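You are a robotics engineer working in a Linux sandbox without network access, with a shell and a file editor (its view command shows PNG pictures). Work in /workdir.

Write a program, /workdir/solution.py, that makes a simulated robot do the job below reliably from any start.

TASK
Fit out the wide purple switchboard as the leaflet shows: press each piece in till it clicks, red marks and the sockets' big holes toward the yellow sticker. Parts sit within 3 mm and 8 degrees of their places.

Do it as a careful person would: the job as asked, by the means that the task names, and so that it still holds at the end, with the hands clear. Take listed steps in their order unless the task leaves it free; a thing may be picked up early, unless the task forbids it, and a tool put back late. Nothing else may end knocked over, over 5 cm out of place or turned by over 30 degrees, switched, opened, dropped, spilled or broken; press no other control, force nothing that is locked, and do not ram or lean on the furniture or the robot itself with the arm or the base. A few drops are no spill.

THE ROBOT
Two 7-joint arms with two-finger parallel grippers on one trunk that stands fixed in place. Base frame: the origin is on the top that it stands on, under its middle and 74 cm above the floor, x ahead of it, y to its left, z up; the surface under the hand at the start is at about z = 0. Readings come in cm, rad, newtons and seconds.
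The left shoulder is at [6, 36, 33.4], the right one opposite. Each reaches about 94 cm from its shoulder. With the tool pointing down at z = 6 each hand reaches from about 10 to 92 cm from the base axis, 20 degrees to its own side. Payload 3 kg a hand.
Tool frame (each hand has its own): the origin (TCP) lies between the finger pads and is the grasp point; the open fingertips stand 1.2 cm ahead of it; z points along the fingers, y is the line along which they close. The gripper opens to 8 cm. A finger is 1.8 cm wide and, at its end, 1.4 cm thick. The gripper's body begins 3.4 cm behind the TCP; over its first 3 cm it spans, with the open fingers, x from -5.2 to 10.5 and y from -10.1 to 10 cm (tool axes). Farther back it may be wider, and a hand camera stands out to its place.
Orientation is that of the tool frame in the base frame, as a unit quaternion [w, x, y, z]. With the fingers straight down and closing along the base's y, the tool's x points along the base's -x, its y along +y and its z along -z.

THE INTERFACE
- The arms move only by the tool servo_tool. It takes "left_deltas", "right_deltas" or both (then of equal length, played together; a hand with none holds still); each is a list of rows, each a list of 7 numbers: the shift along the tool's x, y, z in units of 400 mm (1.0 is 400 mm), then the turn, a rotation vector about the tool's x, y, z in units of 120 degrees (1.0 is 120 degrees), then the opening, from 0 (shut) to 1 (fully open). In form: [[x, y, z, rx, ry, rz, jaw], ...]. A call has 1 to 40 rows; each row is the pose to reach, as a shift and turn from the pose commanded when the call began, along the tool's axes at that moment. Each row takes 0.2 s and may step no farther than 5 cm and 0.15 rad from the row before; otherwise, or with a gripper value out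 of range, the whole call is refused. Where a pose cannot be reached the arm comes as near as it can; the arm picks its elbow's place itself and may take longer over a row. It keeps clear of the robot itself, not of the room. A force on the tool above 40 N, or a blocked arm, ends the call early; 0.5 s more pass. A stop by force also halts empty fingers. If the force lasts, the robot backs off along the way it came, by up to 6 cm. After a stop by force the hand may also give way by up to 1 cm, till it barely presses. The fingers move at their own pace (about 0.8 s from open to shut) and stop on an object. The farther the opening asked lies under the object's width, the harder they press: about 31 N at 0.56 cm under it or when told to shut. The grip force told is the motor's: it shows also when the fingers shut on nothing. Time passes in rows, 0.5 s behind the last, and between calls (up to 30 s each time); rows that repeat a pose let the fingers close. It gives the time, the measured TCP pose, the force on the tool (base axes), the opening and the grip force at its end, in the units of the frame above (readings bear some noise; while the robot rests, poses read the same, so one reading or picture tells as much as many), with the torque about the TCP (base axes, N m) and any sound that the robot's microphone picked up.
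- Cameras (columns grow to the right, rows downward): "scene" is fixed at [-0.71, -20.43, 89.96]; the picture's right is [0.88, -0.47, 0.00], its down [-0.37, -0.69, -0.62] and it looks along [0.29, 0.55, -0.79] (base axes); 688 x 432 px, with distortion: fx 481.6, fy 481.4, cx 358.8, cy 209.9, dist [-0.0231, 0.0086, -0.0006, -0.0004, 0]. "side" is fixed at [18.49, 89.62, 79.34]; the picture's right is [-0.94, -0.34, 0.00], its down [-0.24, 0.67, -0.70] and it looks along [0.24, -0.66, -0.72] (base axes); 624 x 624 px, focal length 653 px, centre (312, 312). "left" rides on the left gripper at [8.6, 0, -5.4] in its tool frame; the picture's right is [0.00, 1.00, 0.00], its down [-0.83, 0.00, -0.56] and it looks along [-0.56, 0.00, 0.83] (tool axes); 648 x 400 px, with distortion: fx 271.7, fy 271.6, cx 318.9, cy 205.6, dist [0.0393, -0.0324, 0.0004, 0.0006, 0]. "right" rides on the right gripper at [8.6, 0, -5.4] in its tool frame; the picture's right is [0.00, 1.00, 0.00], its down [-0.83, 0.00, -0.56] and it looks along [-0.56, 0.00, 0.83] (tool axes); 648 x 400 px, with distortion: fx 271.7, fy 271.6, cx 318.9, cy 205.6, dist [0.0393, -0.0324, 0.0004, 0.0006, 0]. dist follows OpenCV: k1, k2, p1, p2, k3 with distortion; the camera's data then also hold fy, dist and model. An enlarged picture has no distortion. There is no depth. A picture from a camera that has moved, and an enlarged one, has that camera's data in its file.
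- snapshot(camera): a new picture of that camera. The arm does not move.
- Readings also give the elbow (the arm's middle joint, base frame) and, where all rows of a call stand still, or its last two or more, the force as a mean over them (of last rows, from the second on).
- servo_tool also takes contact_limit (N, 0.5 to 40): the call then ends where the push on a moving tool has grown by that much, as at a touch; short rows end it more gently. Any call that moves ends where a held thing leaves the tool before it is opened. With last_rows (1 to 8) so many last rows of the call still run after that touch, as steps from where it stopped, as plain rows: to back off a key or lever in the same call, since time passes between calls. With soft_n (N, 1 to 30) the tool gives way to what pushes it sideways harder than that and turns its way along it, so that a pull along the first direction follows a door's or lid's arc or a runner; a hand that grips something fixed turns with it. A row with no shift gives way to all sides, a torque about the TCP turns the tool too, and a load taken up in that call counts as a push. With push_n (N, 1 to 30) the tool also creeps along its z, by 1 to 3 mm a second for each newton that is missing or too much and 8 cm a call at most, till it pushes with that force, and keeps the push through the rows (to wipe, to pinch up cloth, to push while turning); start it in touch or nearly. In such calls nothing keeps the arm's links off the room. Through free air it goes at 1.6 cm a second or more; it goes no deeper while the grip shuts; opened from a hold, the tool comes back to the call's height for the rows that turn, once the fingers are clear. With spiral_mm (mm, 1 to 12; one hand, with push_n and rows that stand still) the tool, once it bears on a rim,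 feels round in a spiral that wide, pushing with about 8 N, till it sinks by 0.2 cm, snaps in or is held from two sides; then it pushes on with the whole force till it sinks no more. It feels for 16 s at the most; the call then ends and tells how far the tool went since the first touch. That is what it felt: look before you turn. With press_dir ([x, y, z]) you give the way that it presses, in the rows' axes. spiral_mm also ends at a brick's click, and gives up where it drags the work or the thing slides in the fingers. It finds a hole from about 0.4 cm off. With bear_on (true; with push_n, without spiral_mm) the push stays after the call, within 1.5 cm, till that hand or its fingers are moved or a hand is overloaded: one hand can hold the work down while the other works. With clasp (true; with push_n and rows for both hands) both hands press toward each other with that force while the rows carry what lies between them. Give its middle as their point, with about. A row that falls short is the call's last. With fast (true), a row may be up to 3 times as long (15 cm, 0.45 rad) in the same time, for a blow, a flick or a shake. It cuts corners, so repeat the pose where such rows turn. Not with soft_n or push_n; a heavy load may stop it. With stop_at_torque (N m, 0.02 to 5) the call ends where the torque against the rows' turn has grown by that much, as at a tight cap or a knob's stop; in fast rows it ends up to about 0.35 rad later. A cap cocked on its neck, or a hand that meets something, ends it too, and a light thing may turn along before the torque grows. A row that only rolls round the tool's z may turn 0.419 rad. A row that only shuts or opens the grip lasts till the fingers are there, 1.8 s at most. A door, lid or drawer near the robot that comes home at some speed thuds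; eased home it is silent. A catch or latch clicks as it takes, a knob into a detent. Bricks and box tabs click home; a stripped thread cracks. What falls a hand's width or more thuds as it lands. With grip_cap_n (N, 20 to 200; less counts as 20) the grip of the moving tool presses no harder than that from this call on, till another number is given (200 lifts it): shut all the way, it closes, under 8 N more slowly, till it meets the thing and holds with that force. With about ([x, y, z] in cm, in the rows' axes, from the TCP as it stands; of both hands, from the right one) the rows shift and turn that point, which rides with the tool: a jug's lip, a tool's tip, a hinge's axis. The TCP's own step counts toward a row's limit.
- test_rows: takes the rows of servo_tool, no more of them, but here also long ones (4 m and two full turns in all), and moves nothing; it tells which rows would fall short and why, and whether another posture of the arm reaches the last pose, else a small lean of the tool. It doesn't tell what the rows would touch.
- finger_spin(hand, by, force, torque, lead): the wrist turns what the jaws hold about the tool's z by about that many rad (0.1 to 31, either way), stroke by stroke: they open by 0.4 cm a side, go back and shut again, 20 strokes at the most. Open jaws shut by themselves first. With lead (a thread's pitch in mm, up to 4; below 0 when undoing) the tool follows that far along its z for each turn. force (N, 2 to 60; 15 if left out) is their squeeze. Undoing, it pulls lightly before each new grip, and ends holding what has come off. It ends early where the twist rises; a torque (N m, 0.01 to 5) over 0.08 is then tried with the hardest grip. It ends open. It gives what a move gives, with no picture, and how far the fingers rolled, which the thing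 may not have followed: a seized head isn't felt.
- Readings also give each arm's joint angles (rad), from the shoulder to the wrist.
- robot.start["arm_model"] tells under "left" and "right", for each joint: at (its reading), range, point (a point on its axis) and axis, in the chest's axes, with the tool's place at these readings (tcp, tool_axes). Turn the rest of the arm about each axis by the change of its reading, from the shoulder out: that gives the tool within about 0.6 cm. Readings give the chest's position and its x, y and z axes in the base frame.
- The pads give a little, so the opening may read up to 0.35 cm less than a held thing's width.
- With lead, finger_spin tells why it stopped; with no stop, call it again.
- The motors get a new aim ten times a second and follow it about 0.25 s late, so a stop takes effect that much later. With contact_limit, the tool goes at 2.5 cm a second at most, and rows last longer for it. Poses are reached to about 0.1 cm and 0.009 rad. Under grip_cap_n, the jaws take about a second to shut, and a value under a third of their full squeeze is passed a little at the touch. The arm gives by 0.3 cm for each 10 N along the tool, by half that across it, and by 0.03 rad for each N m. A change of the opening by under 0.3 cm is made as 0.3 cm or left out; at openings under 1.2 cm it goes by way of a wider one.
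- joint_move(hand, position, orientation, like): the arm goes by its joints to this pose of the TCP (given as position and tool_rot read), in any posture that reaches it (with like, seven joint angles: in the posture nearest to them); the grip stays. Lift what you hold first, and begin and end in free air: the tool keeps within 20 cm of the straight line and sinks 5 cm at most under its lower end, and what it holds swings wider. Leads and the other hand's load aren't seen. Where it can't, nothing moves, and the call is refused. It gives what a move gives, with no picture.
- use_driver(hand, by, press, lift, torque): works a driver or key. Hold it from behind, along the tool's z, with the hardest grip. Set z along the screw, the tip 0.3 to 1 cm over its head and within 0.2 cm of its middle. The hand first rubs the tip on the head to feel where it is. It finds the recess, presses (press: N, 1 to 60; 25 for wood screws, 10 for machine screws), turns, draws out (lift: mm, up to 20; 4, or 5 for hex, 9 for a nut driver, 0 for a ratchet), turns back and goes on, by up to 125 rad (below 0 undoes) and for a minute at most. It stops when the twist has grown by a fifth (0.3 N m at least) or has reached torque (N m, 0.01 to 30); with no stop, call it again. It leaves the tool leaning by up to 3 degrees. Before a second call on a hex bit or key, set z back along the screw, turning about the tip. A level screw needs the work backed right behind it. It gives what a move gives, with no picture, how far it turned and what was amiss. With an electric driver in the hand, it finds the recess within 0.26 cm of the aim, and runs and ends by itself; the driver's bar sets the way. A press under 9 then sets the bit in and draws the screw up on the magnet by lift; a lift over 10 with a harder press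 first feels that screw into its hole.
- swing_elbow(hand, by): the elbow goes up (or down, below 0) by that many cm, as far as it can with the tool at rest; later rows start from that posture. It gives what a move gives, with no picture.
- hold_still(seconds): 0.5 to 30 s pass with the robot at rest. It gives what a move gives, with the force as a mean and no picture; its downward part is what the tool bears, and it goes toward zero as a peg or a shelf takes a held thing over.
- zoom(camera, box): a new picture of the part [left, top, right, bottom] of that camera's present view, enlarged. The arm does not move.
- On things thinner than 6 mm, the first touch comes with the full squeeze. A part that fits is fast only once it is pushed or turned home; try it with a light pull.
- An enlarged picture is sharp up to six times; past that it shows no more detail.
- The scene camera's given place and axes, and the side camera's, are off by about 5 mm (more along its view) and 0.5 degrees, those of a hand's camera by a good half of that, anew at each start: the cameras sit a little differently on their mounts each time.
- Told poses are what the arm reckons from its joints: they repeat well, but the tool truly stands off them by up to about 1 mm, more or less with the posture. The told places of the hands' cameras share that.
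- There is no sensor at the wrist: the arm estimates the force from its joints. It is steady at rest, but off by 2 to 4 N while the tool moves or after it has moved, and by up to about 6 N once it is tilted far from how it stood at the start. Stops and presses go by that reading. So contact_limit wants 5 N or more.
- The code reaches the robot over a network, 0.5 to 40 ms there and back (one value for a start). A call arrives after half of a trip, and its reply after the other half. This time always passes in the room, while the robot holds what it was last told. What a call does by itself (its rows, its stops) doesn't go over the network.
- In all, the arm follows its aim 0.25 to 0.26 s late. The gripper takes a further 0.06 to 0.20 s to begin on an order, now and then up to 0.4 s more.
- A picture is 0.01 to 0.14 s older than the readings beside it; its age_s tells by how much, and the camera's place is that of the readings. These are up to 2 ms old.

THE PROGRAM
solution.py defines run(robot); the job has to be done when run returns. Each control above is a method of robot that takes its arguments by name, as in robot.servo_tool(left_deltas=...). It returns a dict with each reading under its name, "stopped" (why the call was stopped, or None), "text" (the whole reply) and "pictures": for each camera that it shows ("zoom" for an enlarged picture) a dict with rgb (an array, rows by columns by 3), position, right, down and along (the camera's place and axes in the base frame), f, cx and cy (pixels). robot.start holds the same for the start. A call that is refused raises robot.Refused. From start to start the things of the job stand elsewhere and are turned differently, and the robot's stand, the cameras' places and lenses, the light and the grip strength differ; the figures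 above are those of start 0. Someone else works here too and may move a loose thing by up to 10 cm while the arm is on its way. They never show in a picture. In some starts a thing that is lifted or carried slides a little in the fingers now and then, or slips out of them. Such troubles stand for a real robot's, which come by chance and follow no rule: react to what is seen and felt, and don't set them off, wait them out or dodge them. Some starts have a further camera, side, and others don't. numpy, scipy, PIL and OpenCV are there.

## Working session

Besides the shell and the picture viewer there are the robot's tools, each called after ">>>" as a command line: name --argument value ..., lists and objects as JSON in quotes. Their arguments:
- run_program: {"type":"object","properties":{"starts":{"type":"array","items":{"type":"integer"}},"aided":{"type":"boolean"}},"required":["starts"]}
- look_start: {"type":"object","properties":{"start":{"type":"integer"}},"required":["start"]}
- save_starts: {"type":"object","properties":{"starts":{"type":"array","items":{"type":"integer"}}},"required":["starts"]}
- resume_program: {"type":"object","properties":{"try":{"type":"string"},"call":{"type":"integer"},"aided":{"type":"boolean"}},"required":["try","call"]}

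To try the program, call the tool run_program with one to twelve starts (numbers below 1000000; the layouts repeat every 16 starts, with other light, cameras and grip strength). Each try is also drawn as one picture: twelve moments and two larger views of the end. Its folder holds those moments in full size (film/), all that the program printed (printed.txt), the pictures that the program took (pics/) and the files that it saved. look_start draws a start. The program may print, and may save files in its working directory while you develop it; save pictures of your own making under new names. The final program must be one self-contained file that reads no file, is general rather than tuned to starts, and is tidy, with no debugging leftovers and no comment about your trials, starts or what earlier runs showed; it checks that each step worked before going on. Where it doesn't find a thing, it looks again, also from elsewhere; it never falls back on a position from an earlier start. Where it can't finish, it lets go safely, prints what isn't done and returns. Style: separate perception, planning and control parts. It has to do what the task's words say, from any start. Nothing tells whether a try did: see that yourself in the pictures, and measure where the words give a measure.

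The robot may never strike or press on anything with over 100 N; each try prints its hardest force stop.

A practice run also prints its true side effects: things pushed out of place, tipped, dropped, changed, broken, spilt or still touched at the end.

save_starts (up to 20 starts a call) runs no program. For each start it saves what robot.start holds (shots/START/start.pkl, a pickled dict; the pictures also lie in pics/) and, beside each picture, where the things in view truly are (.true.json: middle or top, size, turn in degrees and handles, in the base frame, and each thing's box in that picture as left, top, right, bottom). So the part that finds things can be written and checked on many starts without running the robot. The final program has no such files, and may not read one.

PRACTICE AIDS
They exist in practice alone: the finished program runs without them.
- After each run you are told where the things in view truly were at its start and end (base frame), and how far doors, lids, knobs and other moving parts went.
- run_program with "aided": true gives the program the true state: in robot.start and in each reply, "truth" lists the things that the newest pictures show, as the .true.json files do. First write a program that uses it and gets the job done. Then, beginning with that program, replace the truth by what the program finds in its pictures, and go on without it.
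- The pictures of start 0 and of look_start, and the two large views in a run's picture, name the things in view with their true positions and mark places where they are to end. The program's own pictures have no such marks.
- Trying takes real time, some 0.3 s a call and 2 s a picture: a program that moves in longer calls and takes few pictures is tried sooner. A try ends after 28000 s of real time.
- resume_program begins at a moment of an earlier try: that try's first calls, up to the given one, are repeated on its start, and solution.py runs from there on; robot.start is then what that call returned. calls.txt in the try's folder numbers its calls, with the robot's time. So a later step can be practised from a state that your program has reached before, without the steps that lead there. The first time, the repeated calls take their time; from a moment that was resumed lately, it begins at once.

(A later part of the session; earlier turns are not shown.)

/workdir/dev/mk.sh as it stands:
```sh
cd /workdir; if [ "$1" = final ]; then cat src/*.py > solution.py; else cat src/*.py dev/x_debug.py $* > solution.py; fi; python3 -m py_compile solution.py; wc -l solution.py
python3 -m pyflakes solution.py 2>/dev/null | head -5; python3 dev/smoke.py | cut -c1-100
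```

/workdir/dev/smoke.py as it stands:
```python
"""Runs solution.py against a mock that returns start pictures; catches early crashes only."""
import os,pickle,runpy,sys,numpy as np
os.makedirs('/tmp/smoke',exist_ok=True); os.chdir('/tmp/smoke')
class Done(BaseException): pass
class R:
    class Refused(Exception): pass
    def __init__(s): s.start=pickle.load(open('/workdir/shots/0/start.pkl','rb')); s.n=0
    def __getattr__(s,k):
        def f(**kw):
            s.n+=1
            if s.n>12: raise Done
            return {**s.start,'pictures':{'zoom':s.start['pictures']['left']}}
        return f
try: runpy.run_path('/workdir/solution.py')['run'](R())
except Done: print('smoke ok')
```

```bash
cd /workdir; cat src/i_job.py
```

```text
# ======================================================================================================
# Control: the job
# ======================================================================================================

VIEWPOINTS = np.array([(32, -6, 52), (32, 42, 52), (43, 18, 50), (43, 54, 50), (43, -18, 50), (22, 14, 50),
                       (22, 58, 52), (22, -16, 52)], float)
CLEARANCE = 0.5       # between a part and the rim while it is lined up
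PROBES = ((0, 0), (0, 0), (0.13, 0), (-0.13, 0), (0, 0.13), (0, -0.13), (0.26, 0), (-0.26, 0))
PRESSES = (28, 33, 37)
ATTEMPTS = 10         # setbacks in a row after which the job is given up


class Job:
    def __init__(self, robot):
        self.robot = robot
        self.hands = {name: Hand(robot, name) for name in OTHER}
        self.world = World()
        self.planner = Planner(robot.start, self.world)
        self.working = "right"
        self.surveys = 0

    def postures(self):
        return {name: hand.posture for name, hand in self.hands.items()}

    # ---- Getting about

    def travel(self, hand, goal, transfer=None):
        """Brings the arm to the posture; transfer is that of the part it holds."""
        held = (transfer.part.kind, transfer.grasp.held) if transfer else ()
        room = self.planner.room(hand.name, self.hands[OTHER[hand.name]].posture, [transfer.part] if transfer else ())
        for refusals in range(5):
            if abs(hand.posture - goal).max() < 0.12:
                return
            paths = room.paths(hand.posture, goal, bulk_of(hand.opening, *held))
            path = next(itertools.islice(paths, refusals, None), None)
            if path is None:
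                break
            with contextlib.suppress(self.robot.Refused):
                for posture in path:
                    hand.jump(posture, room.chain.forward(posture)[0][0])
                return
        raise Setback(f"the {hand.name} arm finds no free way")

    def take_up_position(self, name, posture, idle):
        self.travel(self.hands[OTHER[name]], idle)
        self.travel(self.hands[name], posture)
        self.working = name
        return self.hands[name]

    def rise(self):
        """Lifts both hands from where they start to above everything on the top."""
        for hand in self.hands.values():
            lifted = raised(hand.tool, 3)
            hand.jaw = FULL_OPENING
            hand.move(lifted, pose(np.clip(lifted[:3, 3], (-np.inf, -np.inf, 42), (48, np.inf, np.inf)), lifted[:3, :3]))
            hand.calibrate()

    # ---- Looking

    def look_down_from(self, point):
        """Views of the top and the fingers in them, or None if no hand gets there."""
        viewpoint = self.planner.viewpoint(point, self.postures())
        if viewpoint is None:
            return None
        hand = self.take_up_position(*viewpoint)
        if hand.jaw < FULL_OPENING:
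            hand.set_opening(FULL_OPENING)
        if not hand.calibrated:
            hand.calibrate()
        return hand.look_all_over(), hand.fingers()

    def look_round(self, point):
        """Close views of the point from above and from three sides."""
        inward = unit((WORK_MIDDLE - point) * (1, 1, 0))
        eyes = (point + aside * inward + height * Z for aside, height in ((0, 23), (6, 24), (0, 32), (12, 27), (12, 38)))
        viewpoint = next(filter(None, (self.planner.viewpoint(eye, self.postures()) for eye in eyes)), None)
        if viewpoint is None:
            return []
        hand, views = self.take_up_position(*viewpoint), []
        room, middle = self.planner.room(hand.name, viewpoint[2]), hand.tool
        hand.jaw = FULL_OPENING
        for shift in np.array([(0, 0, 0), (-4, 8, 0), (-4, -8, 0), (8, 0, 0)]):
            tool = pose(middle[:3, :3] @ CAMERA[:3, :3] @ rot(2, -np.pi / 2) @ shift) @ middle
            if (room.hand_gap([between(middle, tool, 0.5), tool], bulk_of(FULL_OPENING)) > 1.5
                    and room.best_posture([middle, tool], hand.posture)[1] < np.inf):
                with contextlib.suppress(Setback):
                    hand.play(hand.way(middle, tool) + [tool])
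                views.append(hand.look(point + grid((-5.5, 5.5), (-5.5, 5.5), [0])))
        return views

    def overviews(self):
        """Looks down from one point after another. Once the board and the leaflets are found, it yields
        each time the new views with the things that hide some of them, and all that it has seen."""
        sights, told = [], 0
        self.surveys += 1
        for point in VIEWPOINTS + 2 * (self.surveys > 1) * rot(2, 2.4 * self.surveys)[:, 0]:
            with contextlib.suppress(Setback):
                sights += filter(None, [self.look_down_from(point)])
            if len(sights) > max(told, 1) and (told or self.find_large_things(sights)):
                things = self.planner.fixed_things() + self.world.large_things()
                yield [(views, [fingers] + things) for views, fingers in sights[told:]], sights
                told = len(sights)
        if not told:
            raise Lost("the switchboard and its leaflet are not to be seen")

    def survey(self):
        """Finds the board, the leaflets and the loose parts, from as many points as that takes."""
        world, parts = self.world, []
        for new, sights in self.overviews():
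            parts += [part for views, screens in new for part in find_parts(views, screens)]
            world.loose = likeliest(parts, [place.kind for place in world.open_places()])
            world.clutter = find_clutter(sights, self.planner.fixed_things(), world)
            if not world.missing_kinds() and all(part.score > SURE for part in world.loose):
                return

    def search(self):
        """Checks that the things are where they were, and looks for the parts that are not."""
        world, leads, examined = self.world, [], []
        for new, sights in self.overviews():
            if len(new) == len(sights):
                for part in list(world.loose):
                    if part.stray or has_gone(part, new):
                        world.lose(part, part.middle)
                leads = [Part(BLANK, pose(point), 0.45) for point in world.last_seen]
            if world.missing_kinds():
                leads += [lead for views, screens in new for lead in find_leads(views, screens + world.small_things(), world)]
            for lead in sorted(leads, key=lambda lead: -lead.score):
                fresh = all(np.linalg.norm((lead.middle - point)[:2]) > 2 for point in examined)
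                if world.missing_kinds() and fresh and len(examined) < 2 * len(sights) and lead.score > 0.15:
                    examined.append(lead.middle)
                    self.examine(lead.middle)
            if not world.missing_kinds():
                world.last_seen = []
                return

    def examine(self, point):
        """Looks closely for a missing part near the point, whichever way it lies, and notes it."""
        world, views = self.world, []
        with contextlib.suppress(Setback):
            views = self.look_round(point)
        if len(views) > 1:
            screens = world.large_things() + world.small_things()
            part = max((part_astray(kind, point, views, screens) for kind in world.missing_kinds()), key=lambda part: part.score)
            if part.score > 0.55 and not is_known(part, world):
                world.loose.append(part)

    def find_large_things(self, sights):
        fits = [find_board(views, self.world.fitted, [fingers]) for views, fingers in sights]
        board = max(filter(None, fits), key=lambda fit: fit.seen, default=None)
        leaflets = find_leaflets(sights)
        if board and leaflets:
            self.world.board, self.world.leaflets = on_the_top(board.frame), leaflets
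        return bool(board and leaflets)

    def review(self, hand, part):
        """Looks closely at the part and what lies round it, and notes where they are."""
        world = self.world
        views = [hand.look(part.kind.bounds(part.frame, 5))]
        screens = [hand.fingers(), *world.large_things()]
        if part.stray:
            fit = refine(part.kind.contour, part.frame, views, (0.2, 0.2, 0.1, 0.03, 0.03, 0.05), (0.4, 0.25, 0.15, 0.1),
                         screens, slack=0.08)
            seen = Part(part.kind, fit.frame, fit.support if fit.seen else 1)
        else:
            seen = part_near(part.kind, part.frame, views, 2, 20 * DEG, screens)
        if seen.kind is not part.kind or seen.score < 0.4 and (part.stray or seen.outline < 0.6):
            world.lose(part, part.middle)
            raise Lost(f"the {part.kind.name} is not where it was")
        part.frame = seen.frame
        for other in world.loose:
            if other is not part and not other.stray and views[0].shows(other.frame[:3, 3]):
                seen = part_near(other.kind, other.frame, views, 1, 0, screens)
                if seen.kind is other.kind and seen.score > LIKELY:
                    other.frame = seen.frame

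    def sight_board(self, view, screens):
        """Finds the board in a view of most of it."""
        for reach, swing in ((1.5, 2 * DEG), (11, 20 * DEG)):
            fit = board_near(on_the_top(self.world.board), self.world.fitted, [view], reach, swing, screens)
            if fit.support > 0.65 and fit.seen > 60:
                self.world.board = fit.frame
                return
        raise Lost("the switchboard is not where it was")

    def track_board(self, view, screens):
        fit = board_tracked(self.world.board, self.world.fitted, view, screens)
        if fit.support < 0.5 or fit.seen < 20:
            raise Lost("the switchboard is not where it was")
        self.world.board = fit.frame

    def sight_held(self, hand, kind, hold, around):
        """How the part sits in the fingers, from a picture that also takes in these points, with that picture."""
        view = hand.look(np.r_[kind.bounds(hand.tool @ hold, 1), around])
        fit = part_in_hand(kind, hold, view, hand.opening)
        if fit.support < 0.45:
            raise Setback(f"the {kind.name} does not sit in the fingers as it should")
        return inverse(hand.tool) @ fit.frame, view, [hand.fingers(), (fit.frame, kind.shape.boxes)]

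    # ---- Moving a part

    def come_in(self, hand, stop, end, limit=GENTLE):
        """Goes from above the stop to the pose end. Tells whether the hand met something."""
        hand.way_out = [stop.hover, stop.above]
        if hand.feel_toward(stop.above, stop.hover, limit=GENTLE, step=0.5):
            raise Lost(f"something is in the way of the {hand.name} hand")
        return hand.feel_toward(end, limit=limit, step=0.3)

    def approach(self, transfer):
        """Goes to above the part. Gives the transfer as it stands after a close look."""
        hand, part = self.take_up_position(transfer.name, transfer.pick.posture, transfer.idle), transfer.part
        self.review(hand, part)
        transfer = self.planner.renewed(transfer, hand.posture)
        if transfer is None:
            raise Setback(f"the {part.kind.name} has to be taken in another way")
        if abs(hand.posture - transfer.pick.posture).max() > 0.6:
            self.travel(hand, transfer.pick.posture)
        return transfer

    def take(self, hand, transfer):
        pick, grasp, part = transfer.pick, transfer.grasp, transfer.part
        hand.set_opening(pick.opening)
        if self.come_in(hand, pick, pick.tool):
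            raise Lost(f"the fingers met something beside the {part.kind.name}")
        if not hand.is_at(pick.tool):
            raise Setback(f"the {hand.name} hand does not reach the {part.kind.name}")
        hand.set_opening(0)
        if not grasp.width - 0.45 < hand.opening < grasp.span + 0.25:
            hand.set_opening(pick.opening)
            raise Lost(f"the fingers did not close on the {part.kind.name}")
        hand.withdraw()

    def set_down(self, hand, transfer):
        """Puts the held part on the top. If it lay astray, a look tells how it has come to rest."""
        drop, part = transfer.drop, transfer.part
        self.travel(hand, drop.posture, transfer)
        self.come_in(hand, drop, raised(drop.tool, -0.1), limit=7)
        if hand.tool[2, 3] > drop.tool[2, 3] + 1:
            self.world.clutter = np.vstack([self.world.clutter, transfer.target[:3, 3]])
            raise Lost("the spot for the part is not bare")
        hand.set_opening(drop.opening)
        hand.withdraw()
        stray, part.frame = part.stray, transfer.target
        if stray:
            self.world.lose(part, part.middle)
            self.examine(part.middle)

    def bring_to_board(self, hand, transfer):
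        """Carries the part to above its place. Gives the transfer for the board as found, and the hold."""
        kind, hold = transfer.part.kind, transfer.grasp.held
        for _ in range(3):
            self.travel(hand, transfer.drop.posture, transfer)
            planned = self.world.board
            hold, view, screens = self.sight_held(hand, kind, hold, carry(planned, grid((-14, 14), (-8, 8), [0])))
            self.sight_board(view, screens)
            if np.all(np.less(apart(planned, self.world.board), (1.5, 4 * DEG))):
                return transfer, hold
            transfer = self.planner.onward(transfer)
            if transfer is None:
                break
        raise Lost("the switchboard has moved")

    def set_in(self, hand, transfer, hold):
        """Lines the part up with its place and lowers it into it."""
        kind = transfer.part.kind

        def tool_for(height, offset=(0, 0)):
            tool = self.world.board @ raised(transfer.target, height) @ inverse(hold)
            return tool @ pose((*offset, 0))

        stop = replace(transfer.drop, hover=tool_for(kind.sink + HOVER))
        if self.come_in(hand, stop, tool_for(kind.sink + CLEARANCE + 0.2)):
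            raise Lost(f"the {kind.name} met something above its place")
        offsets = list(PROBES)
        for _ in range(2 * len(PROBES)):
            hold, view, screens = self.sight_held(hand, kind, hold, self.round_about(transfer.place))
            self.track_board(view, screens)
            lined_up = tool_for(kind.sink + CLEARANCE, offsets[0])
            if not hand.is_at(lined_up, 0.45, 2.5 * DEG):
                hand.feel_toward(lined_up, limit=GENTLE, step=0.3)
                continue
            entry = self.planner.entry_depth(transfer, hold)
            entered = tool_for(kind.sink - entry, offsets.pop(0))
            met = hand.feel_toward(lined_up, lined_up, entered, limit=7, step=0.12)
            if met and hand.tool[2, 3] < tool_for(kind.sink - 0.2)[2, 3]:
                met = hand.feel_toward(entered, limit=14, step=0.08)
            if not met or hand.tool[2, 3] < tool_for(kind.sink - min(entry - 0.1, 0.6))[2, 3]:
                return
            if not offsets:
                break
            hand.move(raised(hand.tool, lined_up[2, 3] - hand.tool[2, 3]))
        raise Setback(f"the {kind.name} does not go into its place")

    def round_about(self, place):
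        return carry(self.world.board, grid((-6, 6), (-6, 6), [0]) + (*place.point[:2], 0))

    def height_in_place(self, hand, transfer):
        """How far above its seat the part stands in its place."""
        kind, seat = transfer.part.kind, self.world.board @ transfer.target
        view = hand.look(self.round_about(transfer.place))
        self.track_board(view, [hand.fingers(), (raised(seat, 0.3), kind.shape.boxes)])
        seat = self.world.board @ transfer.target
        fit = part_in_place(kind, seat, view, [hand.fingers(), *self.world.large_things()])
        if fit.support < 0.45 or not stands_in(kind, seat, fit.frame):
            raise Lost(f"the {kind.name} does not stand in its place")
        error = inverse(seat) @ fit.frame
        return error[2, 3] + max(tilt_of(error) - 3 * DEG, 0) * max(kind.size) / 2

    def press_home(self, hand, transfer):
        """Presses on the part in its place with the fingertips till it clicks."""
        kind, turn = transfer.part.kind, inverse(transfer.grasp.held)[:3, :3]
        fingertip = pose((-0.8 * np.sign(transfer.grasp.pitch), 0, TIP))

        def tool_for(height):
            return self.world.board @ transfer.target @ pose(Z * (kind.crown + height), turn) @ inverse(fingertip)

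        height = self.height_in_place(hand, transfer)
        for force in PRESSES:
            hand.set_opening(kind.straddle)
            hand.feel_toward(tool_for(height + 1), tool_for(height + 0.25), limit=GENTLE, step=0.4)
            hand.feel_toward(tool_for(-1.2 - force / 30), limit=force, step=0.08)
            clicked = "snap" in hand.heard or "click" in hand.heard
            hand.jaw = transfer.drop.opening
            hand.move(tool_for(2.3))
            before, height = height, self.height_in_place(hand, transfer)
            if height < 0.06 or clicked and height < min(0.2, before):
                self.world.loose.remove(transfer.part)
                self.world.fitted.append(transfer.place)
                return
        raise Setback(f"the {kind.name} does not click home")

    def fit(self, hand, transfer):
        """Brings the held part to its place, lets it go there and presses it home."""
        transfer, hold = self.bring_to_board(hand, transfer)
        self.set_in(hand, transfer, hold)
        hand.set_opening(transfer.drop.opening)
        hand.move(raised(hand.tool, 1.8))
        self.press_home(hand, transfer)

    def fit_as_it_stands(self, hand, transfer):
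        self.planner.pressed.append(transfer.place)
        self.take_up_position(transfer.name, transfer.drop.posture, transfer.idle)
        hand.set_opening(transfer.drop.opening)
        view = hand.look(carry(self.world.board, grid((-14, 14), (-8, 8), [0])))
        self.sight_board(view, [hand.fingers(), *self.world.small_things()])
        self.come_in(hand, transfer.drop, raised(transfer.drop.tool, 1.5))
        self.press_home(hand, transfer)

    def carry_out(self, transfer):
        hand, stop, touched = self.hands[transfer.name], transfer.pick or transfer.drop, not transfer.pick
        try:
            if transfer.pick:
                transfer, touched = self.approach(transfer), True
                self.take(hand, transfer)
                stop = transfer.drop
                (self.fit if transfer.place else self.set_down)(hand, transfer)
            else:
                self.fit_as_it_stands(hand, transfer)
            hand.withdraw()
        except Setback as setback:
            if not isinstance(setback, Slipped):
                self.planner.failures.append((transfer.name, stop.tool))
            if touched:
                self.free_hand(hand, transfer)
            raise

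    def free_hand(self, hand, transfer):
        """Backs out of whatever the hand was doing and puts down what it holds."""
        for _ in range(3):
            if not hand.holds():
                break
            with contextlib.suppress(Setback):
                hand.withdraw()
                way = self.planner.aside(transfer)
                if way:
                    return self.set_down(hand, way)
        if hand.holds():
            with contextlib.suppress(Setback):
                hand.lower_and_let_go()
        self.world.lose(transfer.part, self.resting_point(hand.tool[:3, 3]))
        with contextlib.suppress(Setback):
            hand.withdraw()

    def resting_point(self, point):
        """Where a part that is let go at the point comes down."""
        aboard = (abs(carry(inverse(self.world.board), point)[:2]) < np.divide(BOARD_SIZE[:2], 2)).all()
        return np.r_[point[:2], 1 + BOARD_SIZE[2] * aboard]

    # ---- The whole

    def do_step(self, step):
        """Fills the places of one step of the leaflet."""
        setbacks, moves, unsure = 0, 0, False
        while places := [place for place in step if place not in self.world.fitted]:
            fitted = len(self.world.fitted)
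            try:
                if unsure or self.world.missing_kinds() and self.world.last_seen:
                    self.search()
                transfer = self.planner.next_transfer(places, self.postures(), self.working)
                if transfer is None:
                    raise Lost(f"no {places[0].kind.name} is to be seen where it can be taken")
                self.carry_out(transfer)
                unsure = False
            except Setback as setback:
                print(f"Setback: {setback}.")
                setbacks, unsure = setbacks + 1, isinstance(setback, Lost)
            setbacks, moves = (0, 0) if len(self.world.fitted) > fitted else (setbacks, moves + 1)
            if setbacks == ATTEMPTS or moves == 3 * ATTEMPTS:
                raise Setback(f"the {places[0].kind.name} cannot be brought to its place")

    def do(self):
        self.rise()
        self.survey()
        for step in LEAFLET_STEPS:
            self.do_step(step)

    def clear_hands(self):
        for name, hand in self.hands.items():
            with contextlib.suppress(Setback):
                hand.withdraw()
                self.travel(hand, self.planner.idle_posture(name))


def run(robot):
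    job = Job(robot)
    try:
        job.do()
    except (Setback, robot.Refused) as trouble:
        print(f"Stopping: {trouble}.")
    job.clear_hands()
    missing = [place.kind.name for place in job.world.open_places()]
    print("Not fitted: " + ", ".join(missing) + "." if missing else "All parts are fitted.")
```

```bash
cd /workdir; bash dev/mk.sh; cat dev/sel.sh; cat dev/x_drop.py
```

```text
2254 solution.py
Stopping: the left hand fell short.
Not fitted: socket, socket, regulator, fuse holder, switch, switch, switch, switch, switch, blank, n
sel () 
{ 
    awk -v a=$2 -v b=$3 '{n=substr($0,2,4)+0} n>=a&&n<=b' $1/debug.txt | sed 's/ q \[.*//; s/stopped in row/STOP/; s/the force on the tool changed by as much as was asked.*/limit/; s/contact_limit/cl/' | cut -c1-165
}

import copy
def _do(self):
    rng=np.random.default_rng(int(self.robot.start['right_position'][0]*100)+7); W=self.world; out=[]
    self.rise(); self.survey()
    k=K[int(self.robot.start['right_position'][0]*100)%len(K)]
    for place in PLACES[:k]:
        try: self.fill(place)
        except Setback: return
    rest=list(PLACES[k:]); strays=[]
    for place in rest*2:
      try:
        if not any(p.kind is place.kind for p in W.loose): continue
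        pl=place if place.on is None or any(f.kind is place.on for f in W.fitted) else PLACES[0]
        part=[p for p in W.loose if p.kind is place.kind][0]
        tr=self.planner.transfer(place,self.postures(),self.working)
        if tr is None: continue
        hand=self.hands[tr.name]; tr=self.take(tr); hand.withdraw(); part=tr.part
        mode=rng.choice(['table','board','low']) if tr.place else 'table'
        if mode=='table':
            tr2=self.planner.aside(tr); self.travel(hand,tr2.drop.posture,tr2)
            hand.play(hand.way(hand.tool@pose((0,0,rng.uniform(0,4)),turned(rng.normal(size=3)*.35))))
        else:
            self.travel(hand,tr.drop.posture,tr)
            if mode=='board': hand.play(hand.way(pose((*rng.uniform(-4,4,2),0))@hand.tool@pose(turn=turned(rng.normal(size=3)*.2))))
            else: hand.play(hand.way(pose((*rng.normal(size=2)*.4,rng.uniform(-1.5,1)))@tr.drop.hover))
        at=hand.tool[:3,3].copy(); hand.set_opening(tr.grasp.width+1); self.robot.hold_still(seconds=2)
        hand.play(hand.way(pose(Z*max(0,16-at[2]))@hand.tool))
        old=part.frame[:3,3]; W.loose.remove(part)
        n0=_N[0]; sight=self.look_down_from(min(VIEWPOINTS[:2],key=lambda v:np.linalg.norm((v-at)[:2]))); survey=list(range(_N[0]-3,_N[0]+1))
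        name=[n for n,kk in NAMES.items() if kk is part.kind][0]
        truth=[t for v in _TRUTH[-4:] for t in v if t['name']==name]
        known=[p.frame[:3,3] for p in W.loose]+[carry(W.board,f.point) for f in W.fitted]
        new=[t for t in truth if all(np.linalg.norm((t['centre']-p)[:2])>1 for p in known)]
        if not new: _log('NOT SEEN'); continue
        t=min(new,key=lambda t:np.linalg.norm(t['centre']-at)); c=np.array(t['centre'])
        _Z.clear(); self.look_round(c+np.r_[rng.uniform(-1,1,2),0]); 
        out.append(dict(kind=KINDS.index(part.kind),mode=mode,at=at,truth=t,survey=survey,close=list(_Z),board=W.board,leaflets=W.leaflets,fitted=[PLACES.index(f) for f in W.fitted],loose=[(KINDS.index(p.kind),p.frame) for p in W.loose if p.kind in KINDS],strays=list(strays),idle=None))
        _pickle.dump(out,open('drops.pkl','wb')); _log('DROPPED',mode,at,t)
        strays.append(c); dummy=copy.copy(REGULATOR); dummy.shape=Shape().solid((0,0,0),(5,5,3)); W.loose.append(Part(dummy,pose(c)))
      except Setback:
        hand.set_opening(8); hand.play(hand.way(raised(hand.tool,max(0,16-hand.tool[2,3]))))
K=[0,0,2,4,6,9,11]
NAMES={'blue fuse':FUSE,'clip-in blank':BLANK,'clip-in socket':SOCKET,'clip-in switch':SWITCH,'fan regulator':REGULATOR,'fuse holder':HOLDER,'neon indicator':NEON,'regulator knob':KNOB}
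_Z=[]; _TRUTH=[]
_wrap(Hand,'zoom',lambda *a,**k:_Z.append(_N[0]))
_ga=_Robot.__getattr__
def _ga2(s,k):
    f=_ga(s,k)
    def g(**kw):
        r=f(**kw)
        if k=='zoom': _TRUTH.append(r.get('truth') or [])
        return r
    return g
_Robot.__getattr__=_ga2
def _review(self,hand,part):
    seen=part_near(part.kind,part.frame,[hand.look(part.kind.bounds(part.frame,5))],2,20*DEG,[hand.fingers(),*self.world.large_things()])
    if seen.outline<.6: self.world.loose.remove(part); raise Lost('gone')
    part.frame=seen.frame
Job.review=_review
Job.do=_do
```

>>> run_program --starts '[4,9,5,2]'

```text
start 4: the program ran to its end; ended at 693 s after 389 calls; force stops 1, the hardest at 40 N; side effects: none; picture: runs/027_start4/film.png
truly, at the start (base frame, cm): wide purple switchboard middle [31.5, 9.5, 2.5], turned -90.0 degrees; clip-in switch middle [3.2, 23.2, 1.1], turned -168.0 degrees; clip-in switch middle [50.0, 36.6, 1.1], turned -64.0 degrees; clip-in switch middle [42.7, 24.4, 1.1], turned -173.0 degrees; clip-in switch middle [10.0, 17.3, 1.1], turned -171.0 degrees; clip-in switch middle [24.7, 34.3, 1.1], turned -142.0 degrees; clip-in blank middle [33.3, 33.2, 0.9], turned -75.0 degrees; neon indicator middle [44.9, -20.4, 1.1], turned -105.0 degrees; clip-in socket middle [14.3, -14.1, 0.8], turned 138.0 degrees; clip-in socket middle [27.4, -11.5, 0.8], turned -15.0 degrees; fan regulator middle [40.4, -10.0, 2.0], turned -105.0 degrees; fuse holder middle [30.5, -20.0, 0.9], turned 53.0 degrees; regulator knob middle [14.7, 7.0, 0.9], turned 34.0 degrees; blue fuse middle [20.2, 1.9, 1.4], turned 31.0 degrees; switchboard leaflet middle [56.9, 9.5, 13.3], turned -90.0 degrees; long side middle [45.0, 51.0, 2.0],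 turned -2.0 degrees
truly, at the end (base frame, cm): wide purple switchboard middle [31.8, 9.5, 2.5], turned -89.0 degrees; clip-in switch middle [27.9, 2.3, 4.7], turned -90.0 degrees; clip-in switch middle [27.8, 9.5, 4.7], turned -89.0 degrees; clip-in switch middle [27.8, 16.7, 4.7], turned -90.0 degrees; clip-in switch middle [27.9, 5.9, 4.7], turned -90.0 degrees; clip-in switch middle [27.8, 13.1, 4.7], turned -89.0 degrees; clip-in blank middle [28.0, -1.3, 4.5], turned -89.0 degrees; neon indicator middle [27.7, 20.3, 4.7], turned -89.0 degrees; clip-in socket middle [34.9, 7.8, 4.6], turned -90.0 degrees; clip-in socket middle [34.8, 14.7, 4.6], turned -89.0 degrees; fan regulator middle [34.9, 0.5, 4.6], turned -90.0 degrees; fuse holder middle [34.7, 20.4, 4.5], turned -89.0 degrees; regulator knob middle [34.9, 0.5, 6.3], turned -92.0 degrees; blue fuse middle [34.8, 20.4, 5.4], turned 91.0 degrees
All parts are fitted.

start 9: the program ran to its end; ended at 779 s after 416 calls; force stops 1, the hardest at 40 N; side effects: none; picture: runs/027_start9/film.png
truly, at the start (base frame, cm): wide purple switchboard middle [40.8, 10.9, 2.5], turned -88.0 degrees; clip-in switch middle [17.6, 26.3, 1.1], turned 170.0 degrees; clip-in switch middle [25.2, -1.2, 1.1], turned 5.0 degrees; clip-in switch middle [49.4, 32.2, 1.1], turned 2.0 degrees; clip-in switch middle [28.1, 29.4, 1.1], turned 78.0 degrees; clip-in switch middle [23.1, 16.0, 1.1], turned 164.0 degrees; clip-in blank middle [28.3, 36.5, 0.9], turned -77.0 degrees; neon indicator middle [6.7, -7.4, 1.1], turned 33.0 degrees; clip-in socket middle [28.2, -19.3, 0.8], turned -169.0 degrees; clip-in socket middle [38.0, -8.3, 0.8], turned -90.0 degrees; fan regulator middle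 [45.7, -10.7, 2.0], turned -99.0 degrees; fuse holder middle [17.8, 3.9, 0.9], turned -22.0 degrees; regulator knob middle [37.2, -22.5, 0.9], turned 89.0 degrees; blue fuse middle [24.2, -8.9, 1.4], turned -55.0 degrees; switchboard leaflet middle [61.2, 6.1, 13.3], turned -90.0 degrees; long side middle [50.0, 51.0, 2.0], turned -2.0 degrees
truly, at the end (base frame, cm): wide purple switchboard middle [40.9, 10.9, 2.5], turned -88.0 degrees; clip-in switch middle [37.2, 3.6, 4.7], turned -88.0 degrees; clip-in switch middle [36.9, 10.8, 4.7], turned -88.0 degrees; clip-in switch middle [37.0, 7.2, 4.7], turned -88.0 degrees; clip-in switch middle [36.8, 14.4, 4.7], turned -88.0 degrees; clip-in switch middle [36.7, 18.0, 4.7], turned -87.0 degrees; clip-in blank middle [37.3, 0.0, 4.5], turned 92.0 degrees; neon indicator middle [36.5, 21.6, 4.7], turned -88.0 degrees; clip-in socket middle [43.7, 16.1, 4.6], turned -88.0 degrees; clip-in socket middle [44.0, 9.2, 4.6], turned -88.0 degrees; fan regulator middle [44.2, 1.9, 4.6], turned -88.0 degrees; fuse holder middle [43.5, 21.8, 4.5], turned 92.0 degrees; regulator knob middle [44.2, 1.9, 6.3], turned -83.0 degrees; blue fuse middle [43.5, 21.8, 5.4], turned 92.0 degrees
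All parts are fitted.

start 5: the program ran to its end; ended at 632 s after 349 calls; force stops 0; side effects: none; picture: runs/027_start5/film.png
truly, at the start (base frame, cm): wide purple switchboard middle [36.5, 19.5, 2.5], turned -90.0 degrees; clip-in switch middle [23.7, 12.1, 1.1], turned -16.0 degrees; clip-in switch middle [29.9, 41.2, 1.1], turned 113.0 degrees; clip-in switch middle [38.0, 38.2, 1.1], turned 85.0 degrees; clip-in switch middle [44.6, 46.5, 1.1], turned 21.0 degrees; clip-in switch middle [22.1, 43.9, 1.1], turned 47.0 degrees; clip-in blank middle [37.8, 44.7, 0.9], turned 153.0 degrees; neon indicator middle [39.3, 1.2, 1.1], turned -66.0 degrees; clip-in socket middle [28.0, -9.0, 0.8], turned 71.0 degrees; clip-in socket middle [15.4, -0.7, 0.8], turned -59.0 degrees; fan regulator middle [27.5, 0.8, 2.0], turned -86.0 degrees; fuse holder middle [39.7, -8.7, 0.9], turned -80.0 degrees; regulator knob middle [16.9, 12.1, 0.9], turned 99.0 degrees; blue fuse middle [15.4, 27.3, 1.4], turned -33.0 degrees; switchboard leaflet middle [60.1, 19.5, 13.3], turned -87.0 degrees; long side middle [50.0, 61.0, 2.0], turned -2.0 degrees
truly, at the end (base frame, cm): wide purple switchboard middle [36.7, 19.5, 2.5], turned -90.0 degrees; clip-in switch middle [32.6, 26.7, 4.7], turned -90.0 degrees; clip-in switch middle [32.7, 23.1, 4.7], turned -90.0 degrees; clip-in switch middle [32.7, 15.9, 4.7], turned -90.0 degrees; clip-in switch middle [32.7, 19.5, 4.7], turned -89.0 degrees; clip-in switch middle [32.7, 12.3, 4.7], turned -89.0 degrees; clip-in blank middle [32.8, 8.7, 4.5], turned 91.0 degrees; neon indicator middle [32.6, 30.3, 4.7], turned -90.0 degrees; clip-in socket middle [39.6, 24.7, 4.6], turned -89.0 degrees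; clip-in socket middle [39.7, 17.8, 4.6], turned -89.0 degrees; fan regulator middle [39.8, 10.5, 4.6], turned -89.0 degrees; fuse holder middle [39.6, 30.4, 4.5], turned -89.0 degrees; regulator knob middle [39.8, 10.5, 6.3], turned -86.0 degrees; blue fuse middle [39.6, 30.4, 5.4], turned -89.0 degrees
All parts are fitted.

start 2: the program ran to its end; ended at 910 s after 459 calls; force stops 5, the hardest at 40 N; side effects: none; picture: runs/027_start2/film.png
truly, at the start (base frame, cm): wide purple switchboard middle [36.5, 34.5, 2.5], turned -90.0 degrees; clip-in switch middle [44.0, 54.4, 1.1], turned 28.0 degrees; clip-in switch middle [21.5, 52.8, 1.1], turned -78.0 degrees; clip-in switch middle [17.2, 59.2, 1.1], turned -71.0 degrees; clip-in switch middle [47.8, 39.9, 1.1], turned 7.0 degrees; clip-in switch middle [35.7, 59.9, 1.1], turned 131.0 degrees; clip-in blank middle [47.5, 62.4, 0.9], turned 97.0 degrees; neon indicator middle [17.4, 9.3, 1.1], turned -173.0 degrees; clip-in socket middle [22.1, 35.4, 0.8], turned -174.0 degrees; clip-in socket middle [33.3, 11.8, 0.8], turned -154.0 degrees; fan regulator middle [44.3, 12.4, 2.0], turned 123.0 degrees; fuse holder middle [14.0, 21.3, 0.9], turned 159.0 degrees; regulator knob middle [20.8, 28.3, 0.9], turned 120.0 degrees; blue fuse middle [24.6, 47.5, 1.4], turned 1.0 degrees; yellow lamp dome middle [44.0, -5.0, 2.9], turned -90.0 degrees; switchboard leaflet middle [62.2, 34.0, 13.3], turned -90.0 degrees
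truly, at the end (base frame, cm): wide purple switchboard middle [37.0, 35.0, 2.5], turned -89.0 degrees; clip-in switch middle [33.0, 34.9, 4.7], turned -89.0 degrees; clip-in switch middle [33.0, 38.5, 4.7], turned -89.0 degrees; clip-in switch middle [33.1, 27.7, 4.7], turned -89.0 degrees; clip-in switch middle [33.0, 42.1, 4.7], turned -89.0 degrees; clip-in switch middle [33.1, 31.3, 4.7], turned -89.0 degrees; clip-in blank middle [33.1, 24.1, 4.5], turned 91.0 degrees; neon indicator middle [32.9, 45.7, 4.7], turned 91.0 degrees; clip-in socket middle [40.0, 33.2, 4.6], turned -89.0 degrees; clip-in socket middle [40.0, 40.1, 4.6], turned -89.0 degrees; fan regulator middle [40.1, 25.9, 4.6], turned -90.0 degrees; fuse holder middle [39.9, 45.8, 4.5], turned -89.0 degrees; regulator knob middle [40.1, 25.9, 6.3], turned -86.0 degrees; blue fuse middle [40.0, 45.8, 5.4], turned 91.0 degrees
All parts are fitted.
```

```bash
cd /workdir/runs; for s in 4 9 5 2; do echo == $s; grep -E "SETBACK|REFUSED|search|part_astray|STAGE|PRESS|find_leads|has_gone|Traceback" 027_start$s/debug.txt | cut -c1-230; grep -E "40 N|above" 027_start$s/debug.txt | sed 's/ q \[.*//' | cut -c1-200; done
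```

```text
== 4
[ 213 t 371.3 r  556] next_transfer =========== switch (3.6, -4, -1.35) right from [ 9.86 17.24 -0.  ] y-171.4 t0.0 cost 3.6 grasp 0.0 w 2.7 p0 r0 sh0.0 STAGE [ 33. -15.   0.] y-134.8 t0.0 (3.6s)
[ 252 t 449.9 r  631] next_transfer =========== switch (7.2, -4, -1.35) left from [ 3.16 23.1  -0.  ] y-167.7 t0.0 cost 8.5 grasp 4.2 w 2.7 p45 r0 sh0.4 STAGE [ 21. -12.   0.] y-133.8 t0.0 (3.9s)
[ 135 t 248.3 r  408]       servo l 40 {'contact_limit': 33} [34.53 20.84  6.74] F [-1.2  0.7  1.3] o 2.56 stopped in row 22 (left hand): the force on the tool passed its limit at 40 N (the readings a
== 9
[  39 t  70.4 r  139] next_transfer =========== socket (1.8, 3, -1.25) left from [37.99 -8.26 -0.  ] y-89.9 t0.0 cost 2.9 grasp 2.0 w 5.4 p0 r0 sh0.0 STAGE [ 33. -12.   0.] y-88.1 t0.0 (3.1s)
[  49 t  94.7 r  172] !!!!!! SETBACK something is in the way of the left hand
[  52 t 102.0 r  183] !!!!!! SETBACK something is in the way of the left hand
[  54 t 108.2 r  192] !!!!!! SETBACK something is in the way of the left hand
[  56 t 114.5 r  201] !!!!!! SETBACK something is in the way of the left hand
[  73 t 131.4 r  252] find_leads 0.99[ 27. -17.   1.] 0.99[ 27. -17.   1.] 0.99[ 27. -17.   1.] 0.54[ 28. -17.   1.] (13.7s)
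[  73 t 131.4 r  265] find_leads 0.70[ 27. -17.   1.] 0.63[ 27. -17.   1.] 0.62[ 27. -17.   1.] 0.55[ 53. -13.   1.] (12.2s)
[  83 t 171.8 r  307] part_astray socket near [ 27.16 -16.56   1.26] views 4: [ 26.9  -16.67   0.  ] y-90.8 t0.0 score 1.00 sup 1.00 (6.1s)
[  83 t 171.8 r  307] search missing [] (40.1s)
[ 279 t 511.5 r  686] !!!!!! SETBACK a part slipped out of the right hand
[ 292 t 523.0 r  726] find_leads 0.96[29. 32.  1.] 0.96[29. 32.  1.] 0.41[45. 15.  6.] 0.22[43. 14.  6.] (20.5s)
[ 292 t 523.0 r  745] find_leads 0.96[29. 32.  1.] 0.96[29. 32.  1.] 0.53[ 2. 43.  1.] 0.52[-2. 42.  1.] (18.4s)
[ 301 t 565.5 r  780] part_astray blank near [29.38 32.19  1.12] views 3: [29.37 32.22 -0.  ] y-18.5 t0.0 score 0.94 sup 0.94 (8.8s)
[ 301 t 565.5 r  780] search missing [] (55.1s)
[ 323 t 612.3 r  821] next_transfer =========== neon indicator (-10.8, -4, -1.35) left from [ 6.78 -7.31 -0.  ] y33.1 t0.0 cost 3.9 grasp 0.7 w 2.7 p-15 r0 sh0.25 STAGE [24.  6.  0.] y-43.3 t0.0 (1.0s)
[ 360 t 686.6 r  881]       servo r 33 {'contact_limit': 28} [36.66 21.66  7.09] F [0.5 0.3 1.6] o 0.06 stopped in row 20 (right hand): the force on the tool passed its limit at 40 N (the readings are
== 5
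[ 205 t 366.9 r  550] next_transfer =========== switch (7.2, -4, -1.35) left from [22.16 43.91 -0.  ] y47.0 t0.0 cost 4.1 grasp 2.2 w 5.8 p45 r0 sh0.4 STAGE [27. -3.  0.] y-89.9 t0.0 (3.3s)
[ 308 t 550.9 r  725] next_transfer =========== fuse (-10.8, 3, -0.95) right from [15.39 27.24 -0.  ] y-32.8 t0.0 cost 4.3 grasp 1.5 w 3.6 p-30 r0 sh0.4 STAGE [33. -3.  0.] y-44.5 t0.0 (2.9s)
== 2
[  93 t 171.2 r  292] next_transfer =========== fuse holder (-10.8, 3, -1.35) right from [13.96 21.38 -0.  ] y158.6 t0.0 cost 2.4 grasp 1.5 w 5.8 p-30 r0 sh0.4 STAGE [33.  6.  0.] y-135.0 t0.0 (1.9s)
[ 129 t 244.0 r  400] next_transfer =========== switch (-7.2, -4, -1.35) left from [48.05 40.06 -0.  ] y7.1 t0.0 cost 2.3 grasp 0.7 w 5.8 p15 r0 sh0.25 STAGE [27.  6.  0.] y-44.9 t0.0 (5.4s)
[ 166 t 322.2 r  500] next_transfer =========== switch (-3.6, -4, -1.35) left from [21.7  53.07 -0.  ] y-77.8 t0.0 cost 5.0 grasp 1.5 w 2.7 p30 r0 sh0.4 STAGE [33.  6.  0.] y-45.1 t0.0 (3.0s)
[ 204 t 400.0 r  572] next_transfer =========== switch (0.0, -4, -1.35) left from [44.01 54.49 -0.  ] y28.3 t0.0 cost 2.0 grasp 0.0 w 5.8 p0 r0 sh0.0 STAGE [33.  6.  0.] y-45.0 t0.0 (2.9s)
[ 242 t 479.7 r  642] next_transfer =========== switch (3.6, -4, -1.35) left from [35.85 60.01 -0.  ] y131.1 t0.0 cost 2.0 grasp 0.0 w 5.8 p0 r0 sh0.0 STAGE [33.  6.  0.] y-45.0 t0.0 (2.8s)
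[ 280 t 557.6 r  709] next_transfer =========== switch (7.2, -4, -1.35) left from [17.16 59.23 -0.  ] y-71.0 t0.0 cost 3.8 grasp 1.5 w 5.8 p30 r0 sh0.4 STAGE [33.  6.  0.] y-134.9 t0.0 (2.8s)
[ 318 t 633.9 r  775] next_transfer =========== blank (10.8, -4, -1.35) left from [47.73 62.65 -0.  ] y96.7 t0.0 cost 1.3 grasp 0.0 w 5.8 p0 r0 sh0.0 STAGE [33.  6.  0.] y45.1 t0.0 (2.0s)
[ 366 t 728.5 r  861]    REFUSED joint_move it found no way there; nothing moved [32.91 43.78 14.  ] [ 0.81  1.11  0.62  1.19 -0.56  0.51 -3.29]
[ 405 t 797.7 r  933] next_transfer =========== fuse (-10.8, 3, -0.95) left from [24.64 47.53 -0.  ] y1.1 t0.0 cost 5.2 grasp 2.2 w 1.8 p45 r0 sh0.4 STAGE [33.  6.  0.] y-179.5 t0.0 (1.9s)
[ 416 t 829.7 r  957] !!!!!! SETBACK something is in the way of the left hand
[ 436 t 858.6 r  999] search missing [] (8.4s)
[  42 t  83.2 r  163]       servo r 32 {'contact_limit': 28} [39.61 40.17  6.79] F [ 0.  -0.2  1.8] o 1.55 stopped in row 24 (right hand): the force on the tool passed its limit at 40 N (the readings 
[  65 t 125.4 r  224]       servo r 31 {'contact_limit': 28} [39.55 32.96  6.6 ] F [-0.2 -1.2  1.8] o 1.58 stopped in row 23 (right hand): the force on the tool passed its limit at 40 N (the readings 
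[ 163 t 319.8 r  494]       servo r 32 {'contact_limit': 28} [32.59 42.39  6.78] F [ 0.5 -1.3  1.3] o 3.42 stopped in row 26 (right hand): the force on the tool passed its limit at 40 N (the readings 
[ 201 t 397.6 r  567]       servo r 31 {'contact_limit': 28} [32.6  38.45  6.6 ] F [ 0.2 -0.7  1.4] o 3.42 stopped in row 23 (right hand): the force on the tool passed its limit at 40 N (the readings 
[ 239 t 477.3 r  637]       servo r 32 {'contact_limit': 28} [32.62 34.79  6.59] F [ 0.  -0.5  1.6] o 3.38 stopped in row 21 (right hand): the force on the tool passed its limit at 40 N (the readings 
```

>>> run_program --starts '[0,6,7,12]'

```text
start 0: the program ran to its end; ended at 832 s after 448 calls; force stops 2, the hardest at 40 N; side effects: none; picture: runs/028_start0/film.png
truly, at the start (base frame, cm): wide purple switchboard middle [37.7, 25.7, 2.5], turned -93.0 degrees; clip-in switch middle [21.5, 39.4, 1.1], turned 59.0 degrees; clip-in switch middle [47.3, 49.3, 1.1], turned -97.0 degrees; clip-in switch middle [23.5, 32.2, 1.1], turned 116.0 degrees; clip-in switch middle [15.0, 25.2, 1.1], turned -74.0 degrees; clip-in switch middle [34.8, 48.4, 1.1], turned -159.0 degrees; clip-in blank middle [59.0, 53.4, 0.9], turned -113.0 degrees; neon indicator middle [21.4, 17.1, 1.1], turned 142.0 degrees; clip-in socket middle [25.5, 2.1, 0.8], turned 50.0 degrees; clip-in socket middle [36.7, 4.8, 0.8], turned 32.0 degrees; fan regulator middle [10.4, 9.7, 2.0], turned 147.0 degrees; fuse holder middle [45.2, -4.4, 0.9], turned 110.0 degrees; regulator knob middle [21.8, 25.5, 0.9], turned -139.0 degrees; blue fuse middle [23.3, 11.0, 1.4], turned -75.0 degrees; switchboard leaflet middle [61.9, 24.5, 13.3], turned -90.0 degrees; yellow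 lamp dome middle [44.0, -15.0, 2.9], turned -90.0 degrees
truly, at the end (base frame, cm): wide purple switchboard middle [38.6, 26.1, 2.5], turned -93.0 degrees; clip-in switch middle [34.7, 26.3, 4.7], turned -93.0 degrees; clip-in switch middle [34.2, 19.1, 4.7], turned -93.0 degrees; clip-in switch middle [34.9, 29.9, 4.7], turned -93.0 degrees; clip-in switch middle [35.1, 33.5, 4.7], turned -93.0 degrees; clip-in switch middle [34.4, 22.7, 4.7], turned -93.0 degrees; clip-in blank middle [34.0, 15.5, 4.5], turned -94.0 degrees; neon indicator middle [35.3, 37.1, 4.7], turned 87.0 degrees; clip-in socket middle [41.9, 31.0, 4.6], turned -93.0 degrees; clip-in socket middle [41.5, 24.1, 4.6], turned -93.0 degrees; fan regulator middle [41.1, 16.8, 4.6], turned -94.0 degrees; fuse holder middle [42.3, 36.7, 4.5], turned 87.0 degrees; regulator knob middle [41.1, 16.8, 6.3], turned -91.0 degrees; blue fuse middle [42.3, 36.7, 5.4], turned -94.0 degrees
All parts are fitted.

start 6: the program ran to its end; ended at 905 s after 467 calls; force stops 2, the hardest at 40 N; side effects: none; picture: runs/028_start6/film.png
truly, at the start (base frame, cm): wide purple switchboard middle [37.7, 24.7, 2.5], turned -91.0 degrees; clip-in switch middle [16.2, 46.5, 1.1], turned -107.0 degrees; clip-in switch middle [42.2, 45.7, 1.1], turned 106.0 degrees; clip-in switch middle [10.5, 22.4, 1.1], turned -152.0 degrees; clip-in switch middle [59.8, 52.1, 1.1], turned -142.0 degrees; clip-in switch middle [20.8, 54.0, 1.1], turned 19.0 degrees; clip-in blank middle [21.0, 30.3, 0.9], turned -112.0 degrees; neon indicator middle [11.1, 4.6, 1.1], turned 130.0 degrees; clip-in socket middle [26.5, 4.8, 0.8], turned 8.0 degrees; clip-in socket middle [41.6, 5.2,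 0.8], turned -96.0 degrees; fan regulator middle [43.9, -3.3, 2.0], turned 77.0 degrees; fuse holder middle [32.4, -3.4, 0.9], turned 13.0 degrees; regulator knob middle [16.6, 19.5, 0.9], turned -110.0 degrees; blue fuse middle [22.4, 17.8, 1.4], turned 35.0 degrees; switchboard leaflet middle [61.9, 24.5, 13.3], turned -90.0 degrees; long side middle [50.0, 66.0, 2.0], turned -2.0 degrees
truly, at the end (base frame, cm): wide purple switchboard middle [38.2, 25.1, 2.5], turned -91.0 degrees; clip-in switch middle [34.1, 21.6, 4.7], turned -91.0 degrees; clip-in switch middle [34.2, 28.8, 4.7], turned -91.0 degrees; clip-in switch middle [34.3, 32.4, 4.7], turned -91.0 degrees; clip-in switch middle [34.0, 18.0, 4.7], turned -91.0 degrees; clip-in switch middle [34.2, 25.2, 4.7], turned -91.0 degrees; clip-in blank middle [33.9, 14.4, 4.5], turned -91.0 degrees; neon indicator middle [34.4, 36.0, 4.7], turned 89.0 degrees; clip-in socket middle [41.3, 30.1, 4.6], turned -91.0 degrees; clip-in socket middle [41.1, 23.3, 4.6], turned -91.0 degrees; fan regulator middle [40.9, 16.0, 4.6], turned -92.0 degrees; fuse holder middle [41.4, 35.8, 4.5], turned 88.0 degrees; regulator knob middle [40.9, 16.0, 6.3], turned -91.0 degrees; blue fuse middle [41.5, 35.8, 5.4], turned 89.0 degrees
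All parts are fitted.

start 7: the program ran to its end; ended at 754 s after 406 calls; force stops 1, the hardest at 40 N; side effects: none; picture: runs/028_start7/film.png
truly, at the start (base frame, cm): wide purple switchboard middle [34.7, 13.4, 2.5], turned -91.0 degrees; clip-in switch middle [28.3, 32.9, 1.1], turned 170.0 degrees; clip-in switch middle [19.8, 12.9, 1.1], turned -98.0 degrees; clip-in switch middle [42.1, 32.5, 1.1], turned -167.0 degrees; clip-in switch middle [21.9, 27.8, 1.1], turned -177.0 degrees; clip-in switch middle [25.1, 42.0, 1.1], turned -85.0 degrees; clip-in blank middle [41.4, 39.7, 0.9], turned 85.0 degrees; neon indicator middle [20.3, -1.1, 1.1], turned 133.0 degrees; clip-in socket middle [17.8, -10.1, 0.8], turned -53.0 degrees; clip-in socket middle [33.9, -11.4, 0.8], turned -86.0 degrees; fan regulator middle [52.0, -17.6, 2.0], turned -51.0 degrees; fuse holder middle [44.3, -5.1, 0.9], turned 106.0 degrees; regulator knob middle [14.2, -18.6, 0.9], turned -123.0 degrees; blue fuse middle [47.3, 19.2, 1.4], turned 154.0 degrees; switchboard leaflet middle [61.9, 14.5, 13.3], turned -90.0 degrees; long side middle [50.0, 56.0, 2.0], turned -2.0 degrees
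truly, at the end (base frame, cm): wide purple switchboard middle [34.8, 13.5, 2.5], turned -91.0 degrees; clip-in switch middle [30.8, 13.6, 4.7], turned -91.0 degrees; clip-in switch middle [30.9, 20.8, 4.7], turned -92.0 degrees; clip-in switch middle [30.7, 10.0, 4.7], turned -91.0 degrees; clip-in switch middle [30.8, 17.2, 4.7], turned -91.0 degrees; clip-in switch middle [30.7, 6.4, 4.7], turned -91.0 degrees; clip-in blank middle [30.6, 2.8, 4.5], turned 89.0 degrees; neon indicator middle [30.9, 24.4, 4.7], turned 89.0 degrees; clip-in socket middle [37.8, 11.7, 4.6], turned -91.0 degrees; clip-in socket middle [37.9, 18.6, 4.6], turned -91.0 degrees; fan regulator middle [37.6, 4.4, 4.6], turned -91.0 degrees; fuse holder middle [37.9, 24.3, 4.5], turned 89.0 degrees; regulator knob middle [37.6, 4.4, 6.3], turned -87.0 degrees; blue fuse middle [38.0, 24.3, 5.4], turned 89.0 degrees
All parts are fitted.

start 12: the program ran to its end; ended at 891 s after 461 calls; force stops 0; side effects: none; picture: runs/028_start12/film.png
truly, at the start (base frame, cm): wide purple switchboard middle [31.3, 11.6, 2.5], turned -94.0 degrees; clip-in switch middle [14.7, 6.2, 1.1], turned 67.0 degrees; clip-in switch middle [16.9, 23.8, 1.1], turned 122.0 degrees; clip-in switch middle [40.5, 33.3, 1.1], turned 8.0 degrees; clip-in switch middle [57.8, 36.6, 1.1], turned -52.0 degrees; clip-in switch middle [24.2, 35.6, 1.1], turned 59.0 degrees; clip-in blank middle [33.6, 33.4, 0.9], turned 156.0 degrees; neon indicator middle [16.7, -16.2, 1.1], turned -109.0 degrees; clip-in socket middle [2.6, -11.4, 0.8], turned 167.0 degrees; clip-in socket middle [12.5, 14.8, 0.8], turned 30.0 degrees; fan regulator middle [32.2, -11.0, 2.0], turned -22.0 degrees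; fuse holder middle [31.0, -19.7, 0.9], turned 23.0 degrees; regulator knob middle [24.2, -14.8, 0.9], turned 28.0 degrees; blue fuse middle [7.9, 22.9, 1.4], turned 101.0 degrees; switchboard leaflet middle [56.9, 9.5, 13.3], turned -90.0 degrees; long side middle [45.0, 57.5, 2.0], turned 2.0 degrees
truly, at the end (base frame, cm): wide purple switchboard middle [31.3, 11.7, 2.5], turned -94.0 degrees; clip-in switch middle [27.4, 11.9, 4.7], turned -94.0 degrees; clip-in switch middle [27.6, 15.5, 4.7], turned -94.0 degrees; clip-in switch middle [27.9, 19.1, 4.7], turned -94.0 degrees; clip-in switch middle [26.8, 4.8, 4.7], turned -94.0 degrees; clip-in switch middle [27.1, 8.4, 4.7], turned -95.0 degrees; clip-in blank middle [26.6, 1.2, 4.5], turned 87.0 degrees; neon indicator middle [28.1, 22.7, 4.7], turned -94.0 degrees; clip-in socket middle [34.2, 9.6, 4.6], turned -94.0 degrees; clip-in socket middle [34.7, 16.5, 4.6], turned -94.0 degrees; fan regulator middle [33.7, 2.4, 4.6], turned -94.0 degrees; fuse holder middle [35.1, 22.2, 4.5], turned 86.0 degrees; regulator knob middle [33.7, 2.4, 6.3], turned -95.0 degrees; blue fuse middle [35.2, 22.2, 5.4], turned 85.0 degrees
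All parts are fitted.
```

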